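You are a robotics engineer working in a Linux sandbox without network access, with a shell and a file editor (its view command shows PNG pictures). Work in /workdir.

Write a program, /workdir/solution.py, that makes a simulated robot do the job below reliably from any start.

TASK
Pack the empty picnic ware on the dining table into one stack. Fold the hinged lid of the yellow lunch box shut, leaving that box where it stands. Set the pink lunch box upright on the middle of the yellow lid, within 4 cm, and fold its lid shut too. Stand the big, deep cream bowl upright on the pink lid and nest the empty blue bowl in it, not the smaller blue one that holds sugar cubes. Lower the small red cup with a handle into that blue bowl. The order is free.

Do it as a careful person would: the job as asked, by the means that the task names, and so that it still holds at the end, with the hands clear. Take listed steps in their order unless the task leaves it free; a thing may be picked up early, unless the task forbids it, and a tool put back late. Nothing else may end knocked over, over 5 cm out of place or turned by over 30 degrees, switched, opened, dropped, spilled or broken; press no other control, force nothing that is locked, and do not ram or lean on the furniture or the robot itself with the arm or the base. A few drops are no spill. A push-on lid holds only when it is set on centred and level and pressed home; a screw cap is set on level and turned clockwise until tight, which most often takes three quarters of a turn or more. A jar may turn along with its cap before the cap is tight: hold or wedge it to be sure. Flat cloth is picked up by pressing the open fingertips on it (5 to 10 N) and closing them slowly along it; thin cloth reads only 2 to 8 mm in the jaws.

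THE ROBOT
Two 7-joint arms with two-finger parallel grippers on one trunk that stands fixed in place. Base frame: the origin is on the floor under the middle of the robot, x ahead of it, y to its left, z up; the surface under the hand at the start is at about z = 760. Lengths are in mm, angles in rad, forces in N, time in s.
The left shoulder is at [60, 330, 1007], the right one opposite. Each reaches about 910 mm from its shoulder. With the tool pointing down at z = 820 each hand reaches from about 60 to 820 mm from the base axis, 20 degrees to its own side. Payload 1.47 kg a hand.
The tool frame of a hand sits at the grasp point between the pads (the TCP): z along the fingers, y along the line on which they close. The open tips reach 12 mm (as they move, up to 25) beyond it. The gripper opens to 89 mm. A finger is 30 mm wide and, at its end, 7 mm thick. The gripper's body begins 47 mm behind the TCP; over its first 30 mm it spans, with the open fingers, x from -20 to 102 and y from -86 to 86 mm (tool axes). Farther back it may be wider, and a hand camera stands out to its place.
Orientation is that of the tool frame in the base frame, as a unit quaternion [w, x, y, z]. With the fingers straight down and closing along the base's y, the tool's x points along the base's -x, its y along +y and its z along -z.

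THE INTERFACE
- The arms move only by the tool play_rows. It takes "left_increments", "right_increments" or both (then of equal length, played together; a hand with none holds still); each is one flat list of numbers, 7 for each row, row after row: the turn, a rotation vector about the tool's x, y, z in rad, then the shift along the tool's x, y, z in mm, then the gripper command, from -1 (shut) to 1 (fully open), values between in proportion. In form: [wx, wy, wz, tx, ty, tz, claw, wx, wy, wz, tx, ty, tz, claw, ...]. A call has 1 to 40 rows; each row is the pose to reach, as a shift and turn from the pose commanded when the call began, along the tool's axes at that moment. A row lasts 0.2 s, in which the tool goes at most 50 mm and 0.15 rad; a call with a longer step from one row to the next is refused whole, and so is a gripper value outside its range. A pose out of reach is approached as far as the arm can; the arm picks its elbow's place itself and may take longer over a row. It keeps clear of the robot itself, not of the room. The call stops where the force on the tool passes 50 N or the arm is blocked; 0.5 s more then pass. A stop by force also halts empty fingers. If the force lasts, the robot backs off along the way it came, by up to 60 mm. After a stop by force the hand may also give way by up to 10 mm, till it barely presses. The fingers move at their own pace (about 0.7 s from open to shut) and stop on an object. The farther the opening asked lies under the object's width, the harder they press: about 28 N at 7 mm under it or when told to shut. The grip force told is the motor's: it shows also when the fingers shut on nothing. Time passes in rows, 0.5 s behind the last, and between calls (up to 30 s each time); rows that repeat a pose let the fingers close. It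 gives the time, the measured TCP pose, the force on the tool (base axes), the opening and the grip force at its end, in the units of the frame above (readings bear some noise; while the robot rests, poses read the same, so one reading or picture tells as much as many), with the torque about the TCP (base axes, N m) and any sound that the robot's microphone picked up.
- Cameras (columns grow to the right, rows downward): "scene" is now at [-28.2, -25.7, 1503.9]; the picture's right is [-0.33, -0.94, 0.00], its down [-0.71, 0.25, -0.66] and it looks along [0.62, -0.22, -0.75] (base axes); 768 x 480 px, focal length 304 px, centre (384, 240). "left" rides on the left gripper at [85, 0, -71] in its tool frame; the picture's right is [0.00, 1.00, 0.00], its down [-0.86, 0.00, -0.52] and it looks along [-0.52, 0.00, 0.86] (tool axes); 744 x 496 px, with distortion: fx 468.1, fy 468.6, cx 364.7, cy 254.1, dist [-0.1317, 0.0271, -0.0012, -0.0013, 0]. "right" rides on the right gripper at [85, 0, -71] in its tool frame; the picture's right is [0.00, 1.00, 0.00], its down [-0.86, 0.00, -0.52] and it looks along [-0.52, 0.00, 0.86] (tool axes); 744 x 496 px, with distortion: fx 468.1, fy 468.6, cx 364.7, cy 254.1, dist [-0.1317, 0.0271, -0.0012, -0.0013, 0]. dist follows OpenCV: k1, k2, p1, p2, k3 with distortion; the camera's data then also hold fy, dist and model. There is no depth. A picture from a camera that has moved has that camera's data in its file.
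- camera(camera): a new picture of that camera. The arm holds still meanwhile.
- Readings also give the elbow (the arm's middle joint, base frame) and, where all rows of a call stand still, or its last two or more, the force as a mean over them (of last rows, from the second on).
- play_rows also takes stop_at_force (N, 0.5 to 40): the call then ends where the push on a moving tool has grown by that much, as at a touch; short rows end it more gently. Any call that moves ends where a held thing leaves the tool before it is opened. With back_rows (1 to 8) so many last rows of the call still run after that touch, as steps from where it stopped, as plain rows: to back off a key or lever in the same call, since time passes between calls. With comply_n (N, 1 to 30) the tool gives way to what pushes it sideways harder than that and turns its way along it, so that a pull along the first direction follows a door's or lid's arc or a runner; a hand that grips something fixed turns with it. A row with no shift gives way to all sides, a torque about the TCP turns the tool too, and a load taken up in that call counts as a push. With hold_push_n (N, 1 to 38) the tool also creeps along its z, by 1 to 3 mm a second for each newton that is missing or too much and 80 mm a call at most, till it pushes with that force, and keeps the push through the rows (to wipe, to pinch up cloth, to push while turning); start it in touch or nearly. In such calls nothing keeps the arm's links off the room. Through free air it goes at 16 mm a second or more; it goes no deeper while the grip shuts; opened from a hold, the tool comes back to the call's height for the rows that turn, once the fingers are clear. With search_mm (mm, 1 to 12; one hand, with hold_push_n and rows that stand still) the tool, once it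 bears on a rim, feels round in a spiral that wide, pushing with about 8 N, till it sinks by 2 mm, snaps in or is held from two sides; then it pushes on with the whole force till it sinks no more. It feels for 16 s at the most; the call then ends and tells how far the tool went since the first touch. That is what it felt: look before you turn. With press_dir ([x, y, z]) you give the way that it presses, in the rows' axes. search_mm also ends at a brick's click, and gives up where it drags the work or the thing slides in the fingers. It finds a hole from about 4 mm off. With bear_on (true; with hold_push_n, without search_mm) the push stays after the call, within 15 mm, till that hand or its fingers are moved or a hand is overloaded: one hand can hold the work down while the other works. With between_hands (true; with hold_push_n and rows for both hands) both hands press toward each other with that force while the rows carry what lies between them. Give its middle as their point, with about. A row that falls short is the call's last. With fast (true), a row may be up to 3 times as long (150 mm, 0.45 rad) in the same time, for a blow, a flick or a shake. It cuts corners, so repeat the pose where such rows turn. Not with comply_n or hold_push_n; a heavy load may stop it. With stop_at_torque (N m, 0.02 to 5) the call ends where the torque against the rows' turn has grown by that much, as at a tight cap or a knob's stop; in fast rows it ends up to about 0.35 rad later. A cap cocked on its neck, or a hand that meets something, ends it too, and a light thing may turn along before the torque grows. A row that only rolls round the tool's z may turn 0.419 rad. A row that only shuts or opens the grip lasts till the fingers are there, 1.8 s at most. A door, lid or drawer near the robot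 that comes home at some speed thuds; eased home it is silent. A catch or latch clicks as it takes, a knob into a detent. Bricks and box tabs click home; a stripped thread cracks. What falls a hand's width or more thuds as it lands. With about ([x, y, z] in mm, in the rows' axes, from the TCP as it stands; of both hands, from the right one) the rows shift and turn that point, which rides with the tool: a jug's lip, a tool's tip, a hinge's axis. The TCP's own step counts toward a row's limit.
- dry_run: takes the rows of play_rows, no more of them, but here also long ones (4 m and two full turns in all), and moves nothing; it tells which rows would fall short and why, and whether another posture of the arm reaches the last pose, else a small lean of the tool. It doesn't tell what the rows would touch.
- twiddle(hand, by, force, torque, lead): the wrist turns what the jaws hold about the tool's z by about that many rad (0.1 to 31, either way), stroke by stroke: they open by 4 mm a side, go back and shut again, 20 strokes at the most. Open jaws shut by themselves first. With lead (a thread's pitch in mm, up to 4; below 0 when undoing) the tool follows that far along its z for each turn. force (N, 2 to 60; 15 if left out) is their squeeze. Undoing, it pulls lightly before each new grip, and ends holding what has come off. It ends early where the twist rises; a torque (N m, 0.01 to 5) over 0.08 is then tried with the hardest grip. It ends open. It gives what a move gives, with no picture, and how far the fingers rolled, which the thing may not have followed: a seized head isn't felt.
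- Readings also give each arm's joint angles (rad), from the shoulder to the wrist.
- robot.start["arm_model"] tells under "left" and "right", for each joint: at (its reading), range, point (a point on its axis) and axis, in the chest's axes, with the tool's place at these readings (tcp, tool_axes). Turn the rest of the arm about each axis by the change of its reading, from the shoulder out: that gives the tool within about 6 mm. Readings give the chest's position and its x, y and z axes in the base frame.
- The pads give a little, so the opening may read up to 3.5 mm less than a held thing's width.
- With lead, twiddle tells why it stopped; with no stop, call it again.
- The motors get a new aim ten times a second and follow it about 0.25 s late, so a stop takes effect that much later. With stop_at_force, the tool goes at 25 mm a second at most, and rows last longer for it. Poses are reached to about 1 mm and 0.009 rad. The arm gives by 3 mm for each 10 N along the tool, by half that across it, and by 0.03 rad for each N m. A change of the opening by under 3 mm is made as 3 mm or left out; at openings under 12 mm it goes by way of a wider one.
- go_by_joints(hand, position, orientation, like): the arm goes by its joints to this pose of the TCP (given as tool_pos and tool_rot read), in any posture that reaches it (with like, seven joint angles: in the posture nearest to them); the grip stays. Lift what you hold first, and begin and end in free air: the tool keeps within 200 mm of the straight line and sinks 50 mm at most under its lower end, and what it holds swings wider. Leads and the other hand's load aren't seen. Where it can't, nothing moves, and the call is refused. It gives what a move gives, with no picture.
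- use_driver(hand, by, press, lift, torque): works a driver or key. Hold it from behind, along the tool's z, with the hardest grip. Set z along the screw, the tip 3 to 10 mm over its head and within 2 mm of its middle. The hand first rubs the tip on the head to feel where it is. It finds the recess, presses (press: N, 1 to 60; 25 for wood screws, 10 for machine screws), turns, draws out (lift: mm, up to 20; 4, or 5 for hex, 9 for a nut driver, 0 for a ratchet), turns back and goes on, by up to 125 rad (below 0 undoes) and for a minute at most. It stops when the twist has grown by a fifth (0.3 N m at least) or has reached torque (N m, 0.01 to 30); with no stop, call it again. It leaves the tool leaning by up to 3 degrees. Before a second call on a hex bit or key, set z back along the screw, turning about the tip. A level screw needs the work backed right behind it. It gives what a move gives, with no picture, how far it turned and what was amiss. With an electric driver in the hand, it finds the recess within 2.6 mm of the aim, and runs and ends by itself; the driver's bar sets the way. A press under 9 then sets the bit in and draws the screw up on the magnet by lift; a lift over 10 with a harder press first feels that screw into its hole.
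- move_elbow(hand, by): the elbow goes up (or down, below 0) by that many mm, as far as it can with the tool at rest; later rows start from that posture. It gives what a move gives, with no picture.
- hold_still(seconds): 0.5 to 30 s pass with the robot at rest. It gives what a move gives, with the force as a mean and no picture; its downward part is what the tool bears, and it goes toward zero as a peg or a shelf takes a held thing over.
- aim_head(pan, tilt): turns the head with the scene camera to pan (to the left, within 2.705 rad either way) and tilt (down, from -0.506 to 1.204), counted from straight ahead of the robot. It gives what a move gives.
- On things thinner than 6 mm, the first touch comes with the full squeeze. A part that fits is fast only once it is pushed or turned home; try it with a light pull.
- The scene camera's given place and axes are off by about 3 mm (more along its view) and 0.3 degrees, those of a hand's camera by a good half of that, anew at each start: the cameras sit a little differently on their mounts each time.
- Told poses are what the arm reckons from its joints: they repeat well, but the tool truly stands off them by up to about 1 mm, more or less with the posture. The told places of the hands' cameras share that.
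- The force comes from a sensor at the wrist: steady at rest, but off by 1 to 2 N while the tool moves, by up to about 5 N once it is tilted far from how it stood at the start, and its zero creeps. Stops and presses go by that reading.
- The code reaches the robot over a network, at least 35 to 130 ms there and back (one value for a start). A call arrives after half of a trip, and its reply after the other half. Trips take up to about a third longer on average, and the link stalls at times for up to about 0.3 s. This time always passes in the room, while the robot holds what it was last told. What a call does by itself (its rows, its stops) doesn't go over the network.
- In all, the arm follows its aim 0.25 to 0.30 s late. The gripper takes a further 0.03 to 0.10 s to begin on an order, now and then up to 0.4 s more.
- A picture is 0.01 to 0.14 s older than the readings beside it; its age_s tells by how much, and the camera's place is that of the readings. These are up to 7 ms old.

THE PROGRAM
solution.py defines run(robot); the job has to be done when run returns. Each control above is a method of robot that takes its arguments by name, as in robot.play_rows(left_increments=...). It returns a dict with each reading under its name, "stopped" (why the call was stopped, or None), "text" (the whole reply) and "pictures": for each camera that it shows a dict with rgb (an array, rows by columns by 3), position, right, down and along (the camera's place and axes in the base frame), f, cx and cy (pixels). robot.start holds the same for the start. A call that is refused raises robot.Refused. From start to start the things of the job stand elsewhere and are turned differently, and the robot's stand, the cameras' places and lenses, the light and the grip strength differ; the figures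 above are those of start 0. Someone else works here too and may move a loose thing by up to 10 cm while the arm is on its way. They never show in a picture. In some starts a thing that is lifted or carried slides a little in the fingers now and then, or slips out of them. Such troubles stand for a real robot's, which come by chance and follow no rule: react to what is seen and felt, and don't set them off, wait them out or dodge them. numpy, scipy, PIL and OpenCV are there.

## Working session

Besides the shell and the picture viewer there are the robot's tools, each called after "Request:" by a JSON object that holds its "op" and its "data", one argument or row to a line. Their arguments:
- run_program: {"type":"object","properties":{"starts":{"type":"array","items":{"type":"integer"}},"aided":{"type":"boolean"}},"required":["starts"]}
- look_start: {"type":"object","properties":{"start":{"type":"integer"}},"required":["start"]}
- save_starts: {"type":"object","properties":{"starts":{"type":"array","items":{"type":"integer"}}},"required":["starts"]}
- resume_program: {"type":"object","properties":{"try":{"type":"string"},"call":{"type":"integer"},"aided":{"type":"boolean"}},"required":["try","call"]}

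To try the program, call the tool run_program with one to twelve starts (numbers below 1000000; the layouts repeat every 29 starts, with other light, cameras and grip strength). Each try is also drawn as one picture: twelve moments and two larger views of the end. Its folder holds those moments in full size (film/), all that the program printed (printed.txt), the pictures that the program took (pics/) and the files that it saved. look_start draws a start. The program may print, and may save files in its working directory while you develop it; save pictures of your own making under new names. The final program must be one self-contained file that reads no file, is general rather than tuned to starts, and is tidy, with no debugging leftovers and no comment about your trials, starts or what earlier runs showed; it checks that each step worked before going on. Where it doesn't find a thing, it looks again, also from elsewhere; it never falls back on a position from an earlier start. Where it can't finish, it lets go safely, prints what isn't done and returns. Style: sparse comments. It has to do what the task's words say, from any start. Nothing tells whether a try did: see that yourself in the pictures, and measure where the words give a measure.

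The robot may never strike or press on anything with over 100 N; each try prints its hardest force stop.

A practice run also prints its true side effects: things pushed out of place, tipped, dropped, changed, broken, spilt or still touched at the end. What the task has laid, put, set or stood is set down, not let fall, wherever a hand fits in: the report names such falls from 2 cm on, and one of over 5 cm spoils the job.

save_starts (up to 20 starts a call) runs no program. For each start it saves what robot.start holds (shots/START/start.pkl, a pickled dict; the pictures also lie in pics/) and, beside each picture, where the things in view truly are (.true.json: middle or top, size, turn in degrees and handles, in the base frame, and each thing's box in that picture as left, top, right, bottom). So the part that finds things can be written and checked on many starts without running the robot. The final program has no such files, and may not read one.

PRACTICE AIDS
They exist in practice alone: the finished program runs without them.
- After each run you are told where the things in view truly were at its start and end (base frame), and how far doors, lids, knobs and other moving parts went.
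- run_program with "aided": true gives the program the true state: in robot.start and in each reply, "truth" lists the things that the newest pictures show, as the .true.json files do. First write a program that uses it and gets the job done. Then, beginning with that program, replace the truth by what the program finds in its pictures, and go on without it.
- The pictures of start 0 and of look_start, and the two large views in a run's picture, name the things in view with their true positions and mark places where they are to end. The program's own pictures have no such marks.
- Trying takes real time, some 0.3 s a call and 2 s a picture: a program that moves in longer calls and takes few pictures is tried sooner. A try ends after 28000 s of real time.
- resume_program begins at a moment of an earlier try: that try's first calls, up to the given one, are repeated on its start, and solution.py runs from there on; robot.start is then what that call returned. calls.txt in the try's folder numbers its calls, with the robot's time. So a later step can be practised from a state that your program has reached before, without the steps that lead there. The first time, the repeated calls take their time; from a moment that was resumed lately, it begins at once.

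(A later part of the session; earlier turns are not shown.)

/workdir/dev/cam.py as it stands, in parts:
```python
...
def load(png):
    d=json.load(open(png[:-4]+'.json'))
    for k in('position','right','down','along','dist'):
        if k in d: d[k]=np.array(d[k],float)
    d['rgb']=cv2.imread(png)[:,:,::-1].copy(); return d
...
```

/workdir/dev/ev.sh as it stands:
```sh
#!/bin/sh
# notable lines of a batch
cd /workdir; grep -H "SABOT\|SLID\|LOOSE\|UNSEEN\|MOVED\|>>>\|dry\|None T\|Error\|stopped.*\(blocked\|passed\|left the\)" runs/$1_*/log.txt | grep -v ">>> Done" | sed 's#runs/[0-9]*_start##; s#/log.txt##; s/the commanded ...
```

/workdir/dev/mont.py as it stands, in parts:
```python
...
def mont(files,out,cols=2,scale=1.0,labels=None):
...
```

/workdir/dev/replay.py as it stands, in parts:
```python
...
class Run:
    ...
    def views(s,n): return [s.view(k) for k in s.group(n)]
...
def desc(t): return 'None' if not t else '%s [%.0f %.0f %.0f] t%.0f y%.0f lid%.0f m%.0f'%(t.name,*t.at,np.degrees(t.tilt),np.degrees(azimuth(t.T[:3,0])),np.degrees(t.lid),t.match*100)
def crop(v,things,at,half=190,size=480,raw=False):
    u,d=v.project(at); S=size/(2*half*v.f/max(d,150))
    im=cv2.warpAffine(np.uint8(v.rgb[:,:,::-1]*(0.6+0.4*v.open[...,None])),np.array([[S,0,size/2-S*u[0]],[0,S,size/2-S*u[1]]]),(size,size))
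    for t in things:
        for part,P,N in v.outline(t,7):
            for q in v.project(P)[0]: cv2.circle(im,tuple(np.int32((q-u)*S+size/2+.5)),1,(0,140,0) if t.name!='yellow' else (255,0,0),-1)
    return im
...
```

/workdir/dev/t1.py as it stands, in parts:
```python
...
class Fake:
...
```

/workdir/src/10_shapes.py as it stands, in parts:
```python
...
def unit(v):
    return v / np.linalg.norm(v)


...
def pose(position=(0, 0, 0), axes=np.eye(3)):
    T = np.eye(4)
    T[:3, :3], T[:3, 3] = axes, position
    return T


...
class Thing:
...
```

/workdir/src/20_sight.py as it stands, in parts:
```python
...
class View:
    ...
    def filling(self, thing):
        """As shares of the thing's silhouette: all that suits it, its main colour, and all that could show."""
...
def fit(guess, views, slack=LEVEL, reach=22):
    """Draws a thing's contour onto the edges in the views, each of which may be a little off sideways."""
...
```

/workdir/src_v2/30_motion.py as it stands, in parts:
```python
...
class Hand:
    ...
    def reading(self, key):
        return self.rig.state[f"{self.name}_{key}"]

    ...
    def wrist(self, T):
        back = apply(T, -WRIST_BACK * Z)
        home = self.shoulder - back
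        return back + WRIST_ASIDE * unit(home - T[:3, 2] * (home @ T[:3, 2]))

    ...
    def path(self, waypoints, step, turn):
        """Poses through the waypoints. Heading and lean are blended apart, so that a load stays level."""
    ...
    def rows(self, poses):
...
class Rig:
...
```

Request:
{"op": "run_program", "data": {
  "starts": [23,24,25,26,27,28],
  "aided": true
}}

```text
start 23: the program ran to its end; ended at 275 s after 162 calls; force stops 0; side effects: none; picture: runs/019_start23/film.png
truly, at the start (base frame, mm): lunch box lid middle [278.0, -150.0, 870.0], turned to 105.0 degrees (shut 0.0, open 105.0); lunch box middle [344.0, 98.0, 781.0], turned 88.0 degrees; second lunch box lid middle [232.0, 102.0, 870.0], turned to 105.0 degrees (shut 0.0, open 105.0); mixing bowl middle [572.0, -199.0, 795.0], turned -5.0 degrees; soup bowl middle [575.0, 59.0, 791.0], turned 32.0 degrees; coffee cup middle [795.0, 373.0, 788.0], turned 15.0 degrees; lunch box middle [390.0, -150.0, 781.0], turned 90.0 degrees; soda stand head middle [830.0, 220.0, 1145.0], slid to 0.0 (shut 0.0, open 150.0); nutcracker lever middle [580.0, 579.0, 939.0], turned to 0.0 degrees (shut 0.0, open 60.0)
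truly, at the end (base frame, mm): lunch box lid middle [393.0, -150.0, 827.0], turned to -0.0 degrees (shut 0.0, open 105.0); lunch box middle [391.0, -148.0, 856.0], turned 90.0 degrees; second lunch box lid middle [393.0, -148.0, 901.0], turned to -0.0 degrees (shut 0.0, open 105.0); mixing bowl middle [386.0, -144.0, 944.0], turned 19.0 degrees; soup bowl middle [381.0, -143.0, 944.0], turned 18.0 degrees; coffee cup middle [387.0, -147.0, 947.0], turned -40.0 degrees; nutcracker lever middle [580.0, 579.0, 939.0], turned to 0.0 degrees (shut 0.0, open 60.0); music box lid middle [568.0, -480.0, 840.0], turned to -0.0 degrees (shut 0.0, open 100.0)
truly, parts that move: lunch box lid turns from 0 (shut) to 105 (open) degrees: 105 at the start, -0 to 105 on the way, -0 at the end; second lunch box lid turns from 0 (shut) to 105 (open) degrees: 105 at the start, -0 to 105 on the way, -0 at the end; soda stand head slides from 0 (shut) to 150 (open) mm: 0 at the start, 0 to 0 on the way, 0 at the end; nutcracker lever turns from 0 (shut) to 60 (open) degrees: 0 at the start, 0 to 0 on the way, 0 at the end; music box lid turns from 0 (shut) to 100 (open) degrees: -0 at the start, -0 to -0 on the way, -0 at the end; coffee mill crank turns from 0 (shut) to 360 (open) degrees: 0 at the start, 0 to 0 on the way, 0 at the end; music box crank turns from 0 (shut) to 360 (open) degrees: 0 at the start, 0 to 0 on the way, 0 at the end; soda siphon stand gas button slides from 0 (shut) to 6 (open) mm: -0 at the start, -0 to -0 on the way, -0 at the end
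lower the cup into the blue bowl: cup slipped out
Done.

start 24: the program ran to its end; ended at 272 s after 162 calls; force stops 0; side effects: none; picture: runs/019_start24/film.png
truly, at the start (base frame, mm): lunch box lid middle [328.0, -150.0, 870.0], turned to 105.0 degrees (shut 0.0, open 105.0); lunch box middle [326.0, 102.0, 781.0], turned 77.0 degrees; second lunch box lid middle [217.0, 128.0, 870.0], turned to 105.0 degrees (shut 0.0, open 105.0); mixing bowl middle [641.0, -230.0, 795.0], turned -121.0 degrees; soup bowl middle [646.0, 100.0, 791.0], turned -55.0 degrees; coffee cup middle [772.0, 353.0, 788.0], turned 7.0 degrees; lunch box middle [440.0, -150.0, 781.0], turned 90.0 degrees
truly, at the end (base frame, mm): lunch box lid middle [443.0, -150.0, 827.0], turned to -0.0 degrees (shut 0.0, open 105.0); lunch box middle [438.0, -149.0, 856.0], turned 91.0 degrees; second lunch box lid middle [441.0, -149.0, 901.0], turned to -0.0 degrees (shut 0.0, open 105.0); mixing bowl middle [432.0, -148.0, 944.0], turned -120.0 degrees; soup bowl middle [427.0, -146.0, 944.0], turned -69.0 degrees; coffee cup middle [434.0, -151.0, 947.0], turned -39.0 degrees; nutcracker lever middle [630.0, 578.0, 939.0], turned to 0.0 degrees (shut 0.0, open 60.0)
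truly, parts that move: lunch box lid turns from 0 (shut) to 105 (open) degrees: 105 at the start, -0 to 105 on the way, -0 at the end; second lunch box lid turns from 0 (shut) to 105 (open) degrees: 105 at the start, -0 to 105 on the way, -0 at the end; nutcracker lever turns from 0 (shut) to 60 (open) degrees: 0 at the start, 0 to 0 on the way, 0 at the end; music box lid turns from 0 (shut) to 100 (open) degrees: -0 at the start, -0 to -0 on the way, -0 at the end; coffee mill crank turns from 0 (shut) to 360 (open) degrees: 0 at the start, 0 to 0 on the way, 0 at the end; music box crank turns from 0 (shut) to 360 (open) degrees: 0 at the start, 0 to 0 on the way, 0 at the end; soda stand head slides from 0 (shut) to 150 (open) mm: 0 at the start, 0 to 0 on the way, 0 at the end; soda siphon stand gas button slides from 0 (shut) to 6 (open) mm: -0 at the start, -0 to -0 on the way, -0 at the end
lower the cup into the blue bowl: cup slipped out
Done.

start 25: the program ran to its end; ended at 304 s after 188 calls; force stops 0; side effects: none; picture: runs/019_start25/film.png
truly, at the start (base frame, mm): lunch box lid middle [278.0, -150.0, 870.0], turned to 105.0 degrees (shut 0.0, open 105.0); lunch box middle [298.0, 217.0, 781.0], turned 73.0 degrees; second lunch box lid middle [191.0, 249.0, 870.0], turned to 105.0 degrees (shut 0.0, open 105.0); mixing bowl middle [578.0, -244.0, 795.0], turned -163.0 degrees; soup bowl middle [628.0, 80.0, 791.0], turned -23.0 degrees; coffee cup middle [472.0, 331.0, 788.0], turned 169.0 degrees
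truly, at the end (base frame, mm): lunch box lid middle [392.0, -149.0, 827.0], turned to -0.0 degrees (shut 0.0, open 105.0); lunch box middle [388.0, -149.0, 856.0], turned 90.0 degrees; second lunch box lid middle [391.0, -149.0, 901.0], turned to -0.0 degrees (shut 0.0, open 105.0); mixing bowl middle [386.0, -152.0, 944.0], turned -123.0 degrees; soup bowl middle [384.0, -150.0, 944.0], turned -66.0 degrees; coffee cup middle [384.0, -143.0, 947.0], turned 98.0 degrees; nutcracker lever middle [580.0, 579.0, 939.0], turned to 0.0 degrees (shut 0.0, open 60.0); music box lid middle [568.0, -480.0, 840.0], turned to -0.0 degrees (shut 0.0, open 100.0)
truly, parts that move: lunch box lid turns from 0 (shut) to 105 (open) degrees: 105 at the start, -0 to 105 on the way, -0 at the end; second lunch box lid turns from 0 (shut) to 105 (open) degrees: 105 at the start, -0 to 105 on the way, -0 at the end; nutcracker lever turns from 0 (shut) to 60 (open) degrees: 0 at the start, 0 to 0 on the way, 0 at the end; music box lid turns from 0 (shut) to 100 (open) degrees: -0 at the start, -0 to -0 on the way, -0 at the end; coffee mill crank turns from 0 (shut) to 360 (open) degrees: 0 at the start, 0 to 0 on the way, 0 at the end; music box crank turns from 0 (shut) to 360 (open) degrees: 0 at the start, 0 to 0 on the way, 0 at the end; soda stand head slides from 0 (shut) to 150 (open) mm: 0 at the start, 0 to 0 on the way, 0 at the end
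lower the cup into the blue bowl: cup slipped out
Done.

start 26: the program ran to its end; ended at 347 s after 211 calls; force stops 0; side effects: none; picture: runs/019_start26/film.png
truly, at the start (base frame, mm): lunch box lid middle [328.0, -200.0, 870.0], turned to 105.0 degrees (shut 0.0, open 105.0); lunch box middle [399.0, 95.0, 781.0], turned 85.0 degrees; second lunch box lid middle [288.0, 105.0, 870.0], turned to 105.0 degrees (shut 0.0, open 105.0); mixing bowl middle [658.0, -209.0, 795.0], turned -7.0 degrees; soup bowl middle [711.0, 37.0, 791.0], turned -1.0 degrees; coffee cup middle [698.0, 183.0, 788.0], turned 40.0 degrees; lunch box middle [440.0, -200.0, 781.0], turned 90.0 degrees
truly, at the end (base frame, mm): lunch box lid middle [443.0, -199.0, 827.0], turned to -0.0 degrees (shut 0.0, open 105.0); lunch box middle [439.0, -202.0, 856.0], turned 88.0 degrees; second lunch box lid middle [441.0, -202.0, 901.0], turned to -0.0 degrees (shut 0.0, open 105.0); mixing bowl middle [434.0, -205.0, 944.0], turned -9.0 degrees; soup bowl middle [430.0, -207.0, 944.0], turned 43.0 degrees; coffee cup middle [431.0, -215.0, 947.0], turned -81.0 degrees; nutcracker lever middle [630.0, 529.0, 939.0], turned to 0.0 degrees (shut 0.0, open 60.0)
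truly, parts that move: lunch box lid turns from 0 (shut) to 105 (open) degrees: 105 at the start, -0 to 105 on the way, -0 at the end; second lunch box lid turns from 0 (shut) to 105 (open) degrees: 105 at the start, -0 to 105 on the way, -0 at the end; nutcracker lever turns from 0 (shut) to 60 (open) degrees: 0 at the start, 0 to 0 on the way, 0 at the end; music box lid turns from 0 (shut) to 100 (open) degrees: -0 at the start, -0 to -0 on the way, -0 at the end; coffee mill crank turns from 0 (shut) to 360 (open) degrees: 0 at the start, 0 to 0 on the way, 0 at the end; music box crank turns from 0 (shut) to 360 (open) degrees: 0 at the start, 0 to 0 on the way, 0 at the end; soda stand head slides from 0 (shut) to 150 (open) mm: 0 at the start, 0 to 0 on the way, 0 at the end
lower the cup into the blue bowl: cup slipped out
Done.

start 27: the program ran to its end; ended at 354 s after 209 calls; force stops 0; side effects: none; picture: runs/019_start27/film.png
truly, at the start (base frame, mm): lunch box lid middle [328.0, -150.0, 870.0], turned to 105.0 degrees (shut 0.0, open 105.0); lunch box middle [338.0, 142.0, 781.0], turned -140.0 degrees; second lunch box lid middle [410.0, 56.0, 870.0], turned to 105.0 degrees (shut 0.0, open 105.0); mixing bowl middle [655.0, -150.0, 795.0], turned 77.0 degrees; soup bowl middle [653.0, 65.0, 791.0], turned 74.0 degrees; coffee cup middle [602.0, 260.0, 788.0], turned 23.0 degrees
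truly, at the end (base frame, mm): lunch box lid middle [443.0, -150.0, 827.0], turned to -0.0 degrees (shut 0.0, open 105.0); lunch box middle [437.0, -153.0, 856.0], turned 91.0 degrees; second lunch box lid middle [440.0, -153.0, 901.0], turned to -0.0 degrees (shut 0.0, open 105.0); mixing bowl middle [436.0, -154.0, 944.0], turned 59.0 degrees; soup bowl middle [435.0, -155.0, 944.0], turned 78.0 degrees; coffee cup middle [431.0, -148.0, 947.0], turned 119.0 degrees; nutcracker lever middle [630.0, 578.0, 939.0], turned to 0.0 degrees (shut 0.0, open 60.0)
truly, parts that move: lunch box lid turns from 0 (shut) to 105 (open) degrees: 105 at the start, -0 to 105 on the way, -0 at the end; second lunch box lid turns from 0 (shut) to 105 (open) degrees: 105 at the start, -0 to 105 on the way, -0 at the end; nutcracker lever turns from 0 (shut) to 60 (open) degrees: 0 at the start, 0 to 0 on the way, 0 at the end; music box lid turns from 0 (shut) to 100 (open) degrees: -0 at the start, -0 to -0 on the way, -0 at the end; coffee mill crank turns from 0 (shut) to 360 (open) degrees: 0 at the start, 0 to 0 on the way, 0 at the end; music box crank turns from 0 (shut) to 360 (open) degrees: 0 at the start, 0 to 0 on the way, 0 at the end; soda stand head slides from 0 (shut) to 150 (open) mm: 0 at the start, 0 to 0 on the way, 0 at the end; soda siphon stand gas button slides from 0 (shut) to 6 (open) mm: -0 at the start, -0 to -0 on the way, -0 at the end
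lower the cup into the blue bowl: cup slipped out
lower the cup into the blue bowl: the fingers met something beside cup
Done.

start 28: the program ran to its end; ended at 639 s after 320 calls; force stops 0; side effects: coffee cup was dropped, not set down; picture: runs/019_start28/film.png
truly, at the start (base frame, mm): lunch box lid middle [328.0, -200.0, 870.0], turned to 105.0 degrees (shut 0.0, open 105.0); lunch box middle [378.0, 258.0, 781.0], turned -14.0 degrees; second lunch box lid middle [404.0, 367.0, 870.0], turned to 105.0 degrees (shut 0.0, open 105.0); mixing bowl middle [628.0, -291.0, 795.0], turned 79.0 degrees; soup bowl middle [638.0, 14.0, 791.0], turned 129.0 degrees; coffee cup middle [833.0, 283.0, 788.0], turned 179.0 degrees
truly, at the end (base frame, mm): lunch box lid middle [443.0, -200.0, 827.0], turned to -0.0 degrees (shut 0.0, open 105.0); lunch box middle [440.0, -199.0, 856.0], turned 90.0 degrees; second lunch box lid middle [443.0, -199.0, 901.0], turned to -0.0 degrees (shut 0.0, open 105.0); mixing bowl middle [436.0, -199.0, 944.0], turned 96.0 degrees; soup bowl middle [433.0, -198.0, 944.0], turned 131.0 degrees; coffee cup middle [994.0, 332.0, 779.0], turned 164.0 degrees; nutcracker lever middle [630.0, 528.0, 939.0], turned to 0.0 degrees (shut 0.0, open 60.0)
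truly, parts that move: lunch box lid turns from 0 (shut) to 105 (open) degrees: 105 at the start, -0 to 105 on the way, -0 at the end; second lunch box lid turns from 0 (shut) to 105 (open) degrees: 105 at the start, -0 to 105 on the way, -0 at the end; nutcracker lever turns from 0 (shut) to 60 (open) degrees: 0 at the start, 0 to 0 on the way, 0 at the end; music box lid turns from 0 (shut) to 100 (open) degrees: -0 at the start, -0 to -0 on the way, -0 at the end; coffee mill crank turns from 0 (shut) to 360 (open) degrees: 0 at the start, 0 to 0 on the way, 0 at the end; music box crank turns from 0 (shut) to 360 (open) degrees: 0 at the start, 0 to 0 on the way, 0 at the end; soda stand head slides from 0 (shut) to 150 (open) mm: 0 at the start, 0 to 0 on the way, 0 at the end; soda siphon stand gas button slides from 0 (shut) to 6 (open) mm: -0 at the start, -0 to -0 on the way, -0 at the end
lower the cup into the blue bowl: cup slipped out
lower the cup into the blue bowl: cup is not to be seen
lower the cup into the blue bowl: no hand can take cup
lower the cup into the blue bowl: cup isn't where it seemed to be
lower the cup into the blue bowl: no hand can take cup
lower the cup into the blue bowl: no hand can take cup
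lower the cup into the blue bowl: no hand can take cup
lower the cup into the blue bowl: cup isn't where it seemed to be
Not done: lower the cup into the blue bowl
```

```bash
cd /workdir && cp dev/clean_v2.py solution.py; dev/ev.sh 019 | uniq -c | head -50; for d in runs/019_*; do echo $d; sed -n '/SABOTAGE cup/,$p' $d/log.txt | grep "PLAN\|see .* cup" | cut -c1-170 | head -9; done
```

```text
      1 23:   #28 t71 r n5 [319 201 830] F[0.2, -0.1, -2.2] g4.7   +1.6s rel[0 -1 8] t5 SLID
      1 23:   #31 t74 r n9 [338 100 913] F[0.3, 0.4, -2.3] g4.7   +4.3s rel[-1 -1 8] t3 SLID
      1 23:   #34 t76 r n9 [365 -45 910] F[0.1, 0.4, -2.3] g4.7   +7.0s rel[-1 -1 9] t2 SLID
      1 23:   #37 t78 r n1 [364 -45 911] F[0.1, -0.1, -2.2] g4.7   +8.2s rel[-0 -2 8] t2 SLID
      1 23:   #38 t80 r n17 [364 -43 872] F[0.1, 0.5, -2.3] g4.3 stop=3.5 stopped in row 12 (right hand): TOUCH +11.2s rel[-1 -1 9] t0 SLID
      1 23:SABOTAGE cup[736 344 908] t2 y15 m92
      1 23:>>> lower the cup into the blue bowl: cup slipped out
      1 24:SABOTAGE cup[692 313 933] t1 y7 m89
      1 24:>>> lower the cup into the blue bowl: cup slipped out
      1 25:SABOTAGE cup[405 285 1023] t0 y168 m87
      1 25:>>> lower the cup into the blue bowl: cup slipped out
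      1 26:SABOTAGE cup[575 152 981] t2 y40 m91
      1 26:>>> lower the cup into the blue bowl: cup slipped out
      1 27: near #65 cream[644 -225 795] t0 m88 T[645 -226 795] t0 MOVED
      1 27:SABOTAGE cup[552 240 913] t1 y24 m91
      1 27:>>> lower the cup into the blue bowl: cup slipped out
      1 27:>>> lower the cup into the blue bowl: the fingers met something beside cup
      1 28:   #32 t78 l n18 [426 20 912] F[-0.1, 0.5, -3.0] g2.9   +6.2s rel[1 -1 9] t2 SLID
      1 28:   #35 t81 l n10 [417 -94 916] F[0.4, -0.1, -2.9] g2.9   +9.1s rel[0 -1 8] t2 SLID
      1 28:   #38 t82 l n1 [416 -95 916] F[0.2, 0.3, -2.8] g2.9   +10.3s rel[0 -1 9] t2 SLID
      1 28: see #99 cream None T[440 -200 944] t0
      1 28:SABOTAGE cup[736 251 949] t0 y178 m87
      1 28:>>> lower the cup into the blue bowl: cup slipped out
      1 28: see #129 cup None T[994 332 779] t84 y158
      1 28: see #132 cup None T[994 332 779] t84 y158
      1 28: see #136 cup None T[994 332 779] t84 y158
      1 28: see #140 cup None T[994 332 779] t84 y158
      1 28: see #144 cup None T[994 332 779] t84 y158
      1 28: see #148 cup None T[994 332 779] t84 y158
      1 28: see #152 cup None T[994 332 779] t84 y158
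      1 28:>>> lower the cup into the blue bowl: cup is not to be seen
      1 28: see #156 cup None T[994 332 779] t84 y158
      1 28: see #159 cup None T[994 332 779] t84 y158
      1 28: see #163 cup None T[994 332 779] t84 y158
      1 28: see #175 cup None T[994 332 779] t84 y158
      1 28: see #179 cup None T[994 332 779] t84 y158
      1 28:>>> lower the cup into the blue bowl: no hand can take cup
      1 28: see #183 cup None T[994 332 779] t84 y158
      1 28: see #186 cup None T[994 332 779] t84 y158
      1 28: see #190 cup None T[994 332 779] t84 y158
      1 28: see #198 cup None T[994 332 779] t84 y158
      1 28:>>> lower the cup into the blue bowl: cup isn't where it seemed to be
      1 28: see #202 cup None T[994 332 779] t84 y158
      1 28: see #205 cup None T[994 332 779] t84 y158
      1 28: see #209 cup None T[994 332 779] t84 y158
      1 28: see #213 cup None T[994 332 779] t84 y158
      1 28: see #221 cup None T[994 332 779] t84 y158
      1 28: see #225 cup None T[994 332 779] t84 y158
      1 28:>>> lower the cup into the blue bowl: no hand can take cup
      1 28: see #232 cup None T[994 332 779] t84 y158
runs/019_start23
 see #129 cup[725 345 788] t0 y13 m86 T[727 342 788] t0 y13
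PLAN cup left at [705 340 807] z [ 0.25  0.06 -0.97] x [0.94 0.22 0.26] cost 3.1 to [373 -131 964] z [ 0.2  -0.17 -0.97] cost 4.7
 see #157 cup[388 -144 945] t0 y-41 m91 T[387 -147 947] t0 y-40
runs/019_start24
 see #129 cup[684 313 788] t0 y11 m88 T[685 313 788] t0 y10
PLAN cup left at [664 309 807] z [ 0.25  0.05 -0.97] x [0.95 0.19 0.26] cost 2.5 to [419 -139 964] z [ 0.2  -0.17 -0.97] cost 4.8
 see #157 cup[433 -151 945] t0 y-41 m89 T[434 -151 947] t0 y-40
runs/019_start25
 see #129 cup[403 347 778] t81 y-154 m81 T[403 348 779] t84 y-160
PLAN cup left at [409 381 802] z [ 0.21 -0.67 -0.71] x [-0.53  0.54 -0.66] cost 26.7 to [378 104 817] z [ 0.51  0.34 -0.79] cost 1.3
 see #157 cup[387 131 787] t0 y89 m82 T[388 130 788] t0 y90
PLAN cup left at [387 114 807] z [-0.01 -0.26 -0.97] x [-0.02 -0.97  0.26] cost 0.8 to [386 -156 964] z [ 0.04 -0.25 -0.97] cost 3.3
 see #182 cup[385 -142 945] t0 y99 m95 T[384 -143 947] t0 y99
runs/019_start26
 see #131 cup[608 146 778] t81 y94 m88 T[609 147 779] t84 y85
PLAN cup left at [613 127 799] z [ 0.46  0.18 -0.87] x [0.87 0.07 0.48] cost 13.6 to [377 84 799] z [-0.07 -0.49 -0.87] cost 1.9
 see #159 cup[393 78 778] t81 y-23 m80 T[396 79 779] t84 y-29
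PLAN cup left at [364 60 802] z [ 0.38  0.59 -0.71] x [-0.07 -0.75 -0.66] cost 27.3 to [393 126 817] z [-0.12 -0.6  -0.79] cost 1.3
 see #178 cup[403 99 787] t0 y-45 m90 T[404 100 788] t0 y-46
PLAN cup right at [391 111 807] z [-0.18  0.18 -0.97] x [-0.68  0.69  0.26] cost 2.0 to [427 -201 964] z [-0.04  0.25 -0.97] cost 2.0
 see #204 cup[429 -215 945] t0 y-80 m91 T[431 -215 947] t0 y-81
runs/019_start27
 see #137 cup[594 170 778] t81 y45 m88 T[591 173 779] t84 y39
PLAN cup right at [593 139 802] z [-0.17  0.55 -0.82] x [ 0.8  -0.4  -0.44] cost 30.0 to [378 102 811] z [ 0.59  0.53 -0.62] cost 15.0
 see #148 cup[594 169 778] t81 y45 m79 T[592 173 779] t84 y39
PLAN cup right at [594 138 802] z [-0.17  0.55 -0.82] x [ 0.8  -0.41 -0.44] cost 37.8 to [378 102 811] z [ 0.59  0.53 -0.62] cost 15.0
 see #176 cup[393 125 787] t0 y90 m89 T[391 128 788] t0 y91
PLAN cup left at [393 109 807] z [ 0.   -0.26 -0.97] x [ 0.01 -0.97  0.26] cost 0.8 to [441 -162 964] z [ 0.13 -0.22 -0.97] cost 3.6
 see #201 cup[433 -147 945] t0 y118 m93 T[431 -148 947] t0 y120
runs/019_start28
 see #129 cup None T[994 332 779] t84 y158
 see #132 cup None T[994 332 779] t84 y158
 see #136 cup None T[994 332 779] t84 y158
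 see #140 cup None T[994 332 779] t84 y158
 see #144 cup None T[994 332 779] t84 y158
 see #148 cup None T[994 332 779] t84 y158
 see #152 cup None T[994 332 779] t84 y158
 see #156 cup None T[994 332 779] t84 y158
 see #159 cup None T[994 332 779] t84 y158
```

```bash
cd /workdir && grep " see \| near " runs/019_start28/log.txt | cut -c1-110 | sed -n '10,32p'; grep " see .*cup\[" runs/019_start28/log.txt | tail -12 | cut -c1-60; grep -A12 "PLAN cup right at \[593" runs/019_start27/log.txt | cut -c1-170; cat > dev/t8.py <<'E'
import sys; sys.path.insert(0,'dev')
from replay import *
ims=[]
R=Run('019_start28'); V=R.views(99); g=Thing('cream',pose([440,-200,908])); c=fit(g,V); print(desc(c),[desc(fit(g,[v])) for v in V],[v.filling(c).round(2) for v in V],R.rig.gains)
for v in V:
    ims.append(crop(v,[c],c.middle,170,380)); w=copy(v); w.rgb=255*np.dstack([v.paint['yellow'],v.paint['cream'],v.paint['white']]); ims.append(crop(w,[],c.middle,170,380))
mont(ims,'view/a.png',4,1)
E
rm -f view/a.png; python3 dev/t8.py
```

```text
 see #21 pink[378 260 781] t0 y-103 lid105 m88 T[378 258 781] y-103 lid105 t0
 see #21 yellow[440 -199 781] t0 y0 lid0 m71 T[440 -200 782] y0 lid-0
 near #23 pink[378 257 781] t0 y-103 lid103 m78 T[378 258 781] y-103 lid105 t0 
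 near #25 pink[378 258 781] t0 y-103 lid103 m91 T[378 258 781] y-103 lid105 t0 
 see #46 cup[829 288 787] t0 y-180 m85 T[833 283 788] t0 y179
 see #46 blue[638 15 790] t0 m84 T[638 14 791] t0
 see #46 cream[629 -292 795] t0 m86 T[628 -291 795] t0
 see #46 pink[442 -198 855] t0 y0 lid105 m95 T[442 -199 856] y0 lid105 t0
 near #48 pink[437 -200 855] t0 y0 lid102 m93 T[442 -199 856] y0 lid105 t0 
 see #58 cup[829 288 787] t0 y-179 m84 T[833 283 788] t0 y179
 see #58 blue[638 15 790] t0 m86 T[638 14 791] t0
 see #58 cream[629 -292 795] t0 m85 T[628 -291 795] t0
 see #58 pink[441 -198 855] t0 y0 lid0 m95 T[440 -199 856] y0 lid-0 t0
 near #60 cream[628 -294 795] t0 m91 T[628 -291 795] t0 
 near #62 cream[628 -293 795] t0 m89 T[628 -291 795] t0 
 see #83 cup[833 285 787] t0 y-179 m85 T[833 283 788] t0 y179
 see #83 blue[637 17 790] t0 m82 T[638 14 791] t0
 see #83 cream[440 -200 943] t0 m86 T[440 -200 944] t0
 near #85 blue[639 17 790] t0 m96 T[638 14 791] t0 
 near #87 blue[639 17 791] t0 m96 T[638 14 791] t0 
 see #99 cream None T[440 -200 944] t0
 see #108 cup[832 285 787] t0 y-179 m84 T[833 283 788] t0 y179
 see #108 blue[436 -197 943] t0 m88 T[433 -198 944] t0
 see #46 cup[829 288 787] t0 y-180 m85 T[833 283 788] t0 y17
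 see #58 cup[829 288 787] t0 y-179 m84 T[833 283 788] t0 y17
 see #83 cup[833 285 787] t0 y-179 m85 T[833 283 788] t0 y17
 see #108 cup[832 285 787] t0 y-179 m84 T[833 283 788] t0 y1
 see #167 cup[456 -284 788] t0 y-65 m46 T[994 332 779] t84 y
 see #171 cup[518 -201 789] t2 y-71 m47 T[994 332 779] t84 y
 see #194 cup[433 -157 935] t81 y-109 m60 T[994 332 779] t84
 see #217 cup[522 -210 787] t17 y-65 m48 T[994 332 779] t84 
 see #229 cup[506 -223 792] t21 y53 m47 T[994 332 779] t84 y
 see #240 cup[463 -287 788] t0 y-66 m52 T[994 332 779] t84 y
 see #267 cup[456 -284 787] t17 y-80 m49 T[994 332 779] t84 
 see #294 cup[442 -160 935] t81 y-98 m48 T[994 332 779] t84 
PLAN cup right at [593 139 802] z [-0.17  0.55 -0.82] x [ 0.8  -0.4  -0.44] cost 30.0 to [378 102 811] z [ 0.59  0.53 -0.62] cost 15.0
   #138 t252 r n26 [613 79 892] F[0.1, -0.6, -0.5] g71.9  
 near #139 cup[592 173 778] t81 y42 m91 T[591 173 779] t84 y39 
   #140 t254 r n5 [596 116 839] F[0.1, -0.6, -1.0] g71.6  
 near #141 cup[592 174 778] t81 y42 m93 T[591 173 779] t84 y39 
   #142 t255 r n1 [596 119 837] F[0.2, -0.7, -0.7] g71.6  
   #143 t258 r n9 [591 145 807] F[0.2, -0.5, -0.8] g71.6 stop=4.0 the right forearm leant on something, up to 17 N
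   #144 t260 r n5 [598 110 850] F[0.2, -0.6, -1.2] g71.6  the right forearm leant on something, up to 12 N
>>> lower the cup into the blue bowl: the fingers met something beside cup
   #145 t266 r n27 [309 -500 1190] F[0.2, -0.4, -0.4] g71.6  
 see #148 cup[594 169 778] t81 y45 m79 T[592 173 779] t84 y39
 see #148 blue[437 -155 943] t0 m91 T[435 -155 944] t0
PLAN cup right at [594 138 802] z [-0.17  0.55 -0.82] x [ 0.8  -0.41 -0.44] cost 37.8 to [378 102 811] z [ 0.59  0.53 -0.62] cost 15.0
cream [442 -198 908] t0 y-0 lid0 m25 ['cream [442 -199 908] t0 y-0 lid0 m35', 'cream [443 -199 908] t0 y-0 lid0 m18'] [array([0.35, 0.35, 0.7 ]), array([0.22, 0.22, 0.61])] {'scene': array([1.0378101 , 1.        , 0.99667715]), 'left': array([1.04967758, 1.        , 1.03412051]), 'right': array([1.08189552, 1.        , 1.00132997])}
```

View /workdir/view/a.png

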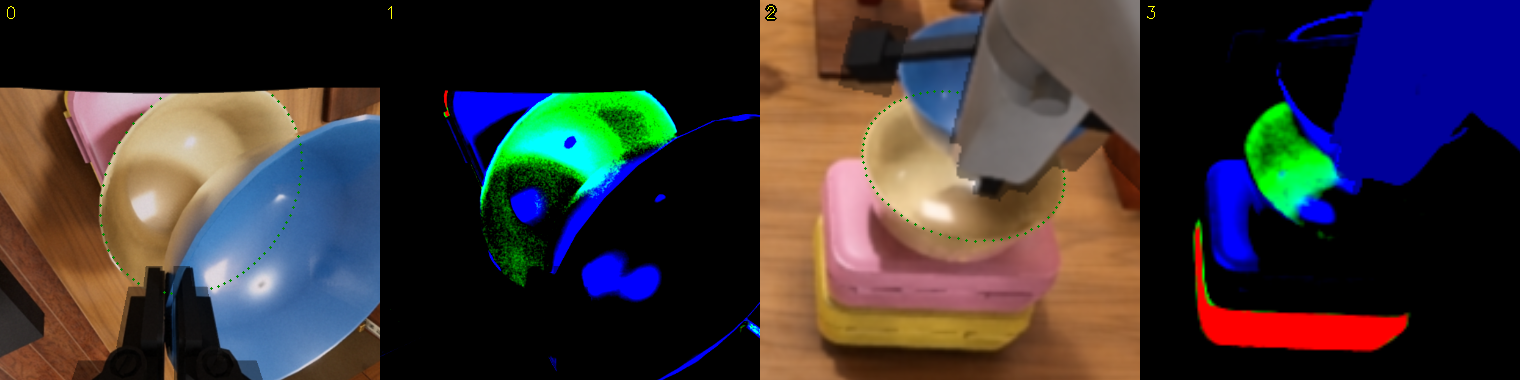

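```bash
cd /workdir && grep -l "leant" runs/*/log.txt runs/*/calls.txt 2>/dev/null; cat > dev/t10.py <<'E'
import sys; sys.path.insert(0,'dev')
from replay import *
r=Rig(Fake(pickle.load(open('shots/1/start.pkl','rb')))); rows=[]
for f in sorted(glob.glob('runs/01[03489]_*/rec.pkl')):
    for n,c,_,st in pickle.load(open(f,'rb')):
        if c!='play_rows': continue
        r.state=st
        for h in r.hands:
            T=h.T; w=h.wrist(T); e=np.array(h.reading('elbow'))
            if w[2]<1120:
                d=unit(e-w); home=unit(h.shoulder-w)
                side=unit(np.cross(Z,home)); up=np.cross(home,side)
                rows.append((np.degrees(np.arcsin(d[2])),np.degrees(np.arccos(d@home)),np.degrees(np.arctan2(-h.side*d@side,d@up)),np.linalg.norm(w-h.shoulder),np.degrees(np.arccos(-T[2,2])),np.linalg.norm(e-w),np.linalg.norm(e-h.shoulder),np.degrees(np.arctan2(h.side*T[:3,2]@side,-T[:3,2]@up)),f[5:16],n))
A=np.array([x[:8] for x in rows]); print(len(A)); np.set_printoptions(suppress=True,linewidth=150)
print('slope bend swivel stretch lean fore upper toolswivel'); print(np.percentile(A,[0,1,5,50,95,99,100],axis=0).round(0))
for x in sorted(rows)[:40:3]: print(np.round(x[:8]),x[8:])
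for lo in range(-50,50,15):
    q=A[(A[:,7]>lo)&(A[:,7]<lo+15)]
    if len(q): print('toolswivel',lo,len(q),np.percentile(q[:,2],[0,10,50,90,100]).round(0))
for lo in range(250,650,50):
    q=A[(A[:,3]>lo)&(A[:,3]<lo+50)]
    if len(q): print('stretch',lo,len(q),'bend',np.percentile(q[:,1],[0,50,100]).round(0),'slope',np.percentile(q[:,0],[0,5,50]).round(0))
E
python3 dev/t10.py
```

```text
runs/019_start27/log.txt
1116
slope bend swivel stretch lean fore upper toolswivel
[[-13.  17. -81. 235.  nan 344. 297. -40.]
 [  5.  20. -48. 248.  nan 350. 297. -39.]
 [ 16.  26. -16. 288.  nan 351. 297. -29.]
 [ 33.  44.   3. 423.  nan 352. 298.  -0.]
 [ 47.  54.  28. 573.  nan 359. 298.  32.]
 [ 53.  56.  59. 601.  nan 367. 298.  40.]
 [ 67.  57. 107. 617.  nan 400. 299.  43.]]
[-13.  23. 107. 592.  43. 354. 298.  41.] ('014_start21', 185)
[ -8.  30. 103. 549.  43. 356. 298.  41.] ('014_start21', 192)
[ -1.  44. -80. 414.  16. 368. 298.   7.] ('013_start10', 59)
[  3.  44. -81. 420.  16. 367. 298.   7.] ('013_start10', 62)
[  7.  17. -17. 617.  35. 352. 298.  35.] ('018_start24', 147)
[  8.  18. -17. 612.  35. 352. 297.  35.] ('018_start24', 154)
[ 10.  19. -19. 606.  35. 353. 298.  35.] ('018_start24', 171)
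[ 10.  20. -20. 604.  35. 353. 297.  35.] ('018_start24', 182)
[ 10.  20. -17. 604.  35. 352. 298.  35.] ('018_start24', 160)
[ 11.  53.  70. 295.  38. 357. 297.  38.] ('019_start26', 170)
[ 11.  54.  59. 250.  16. 364. 298.  10.] ('014_start21', 106)
[ 13.  30.  37. 547.   0. 354. 298.  -0.] ('010_start6/', 14)
[ 13.  30.  37. 546.   1. 353. 297.  -1.] ('010_start6/', 16)
[ 15.  23.  13. 586.  35. 352. 297.  35.] ('019_start27', 138)
toolswivel -50 40 [-30. -27.   5.  31.  32.]
toolswivel -35 86 [-41.  -7.   5.  20.  30.]
toolswivel -20 262 [-48.  -1.   8.  22.  32.]
toolswivel -5 548 [-81.  -7.   1.  17.  37.]
toolswivel 10 110 [-19. -10.  -1.   5.  59.]
toolswivel 25 58 [-23. -18.  -1.  13.  73.]
toolswivel 40 12 [ -3.  -3.  51. 106. 107.]
stretch 250 93 bend [49. 54. 56.] slope [10. 25. 43.]
stretch 300 145 bend [47. 52. 54.] slope [ 4. 33. 42.]
stretch 350 182 bend [46. 48. 50.] slope [11. 31. 36.]
stretch 400 263 bend [41. 44. 46.] slope [-1. 29. 34.]
stretch 450 142 bend [36. 39. 41.] slope [19. 24. 30.]
stretch 500 172 bend [29. 32. 36.] slope [-8. 16. 25.]
stretch 550 87 bend [23. 26. 29.] slope [-13.  10.  22.]
stretch 600 13 bend [17. 19. 20.] slope [ 7.  7. 10.]/workdir/dev/t10.py:13: RuntimeWarning: invalid value encountered in arccos
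  rows.append((np.degrees(np.arcsin(d[2])),np.degrees(np.arccos(d@home)),np.degrees(np.arctan2(-h.side*d@side,d@up)),np.linalg.norm(w-h.shoulder),np.degrees(np.arccos(-T[2,2])),np.linalg.norm(e-w),np.linalg.norm(e-h.shoulder),np.degrees(np.arctan2(h.side*T[:3,2]@side,-T[:3,2]@up)),f[5:16],n))
```

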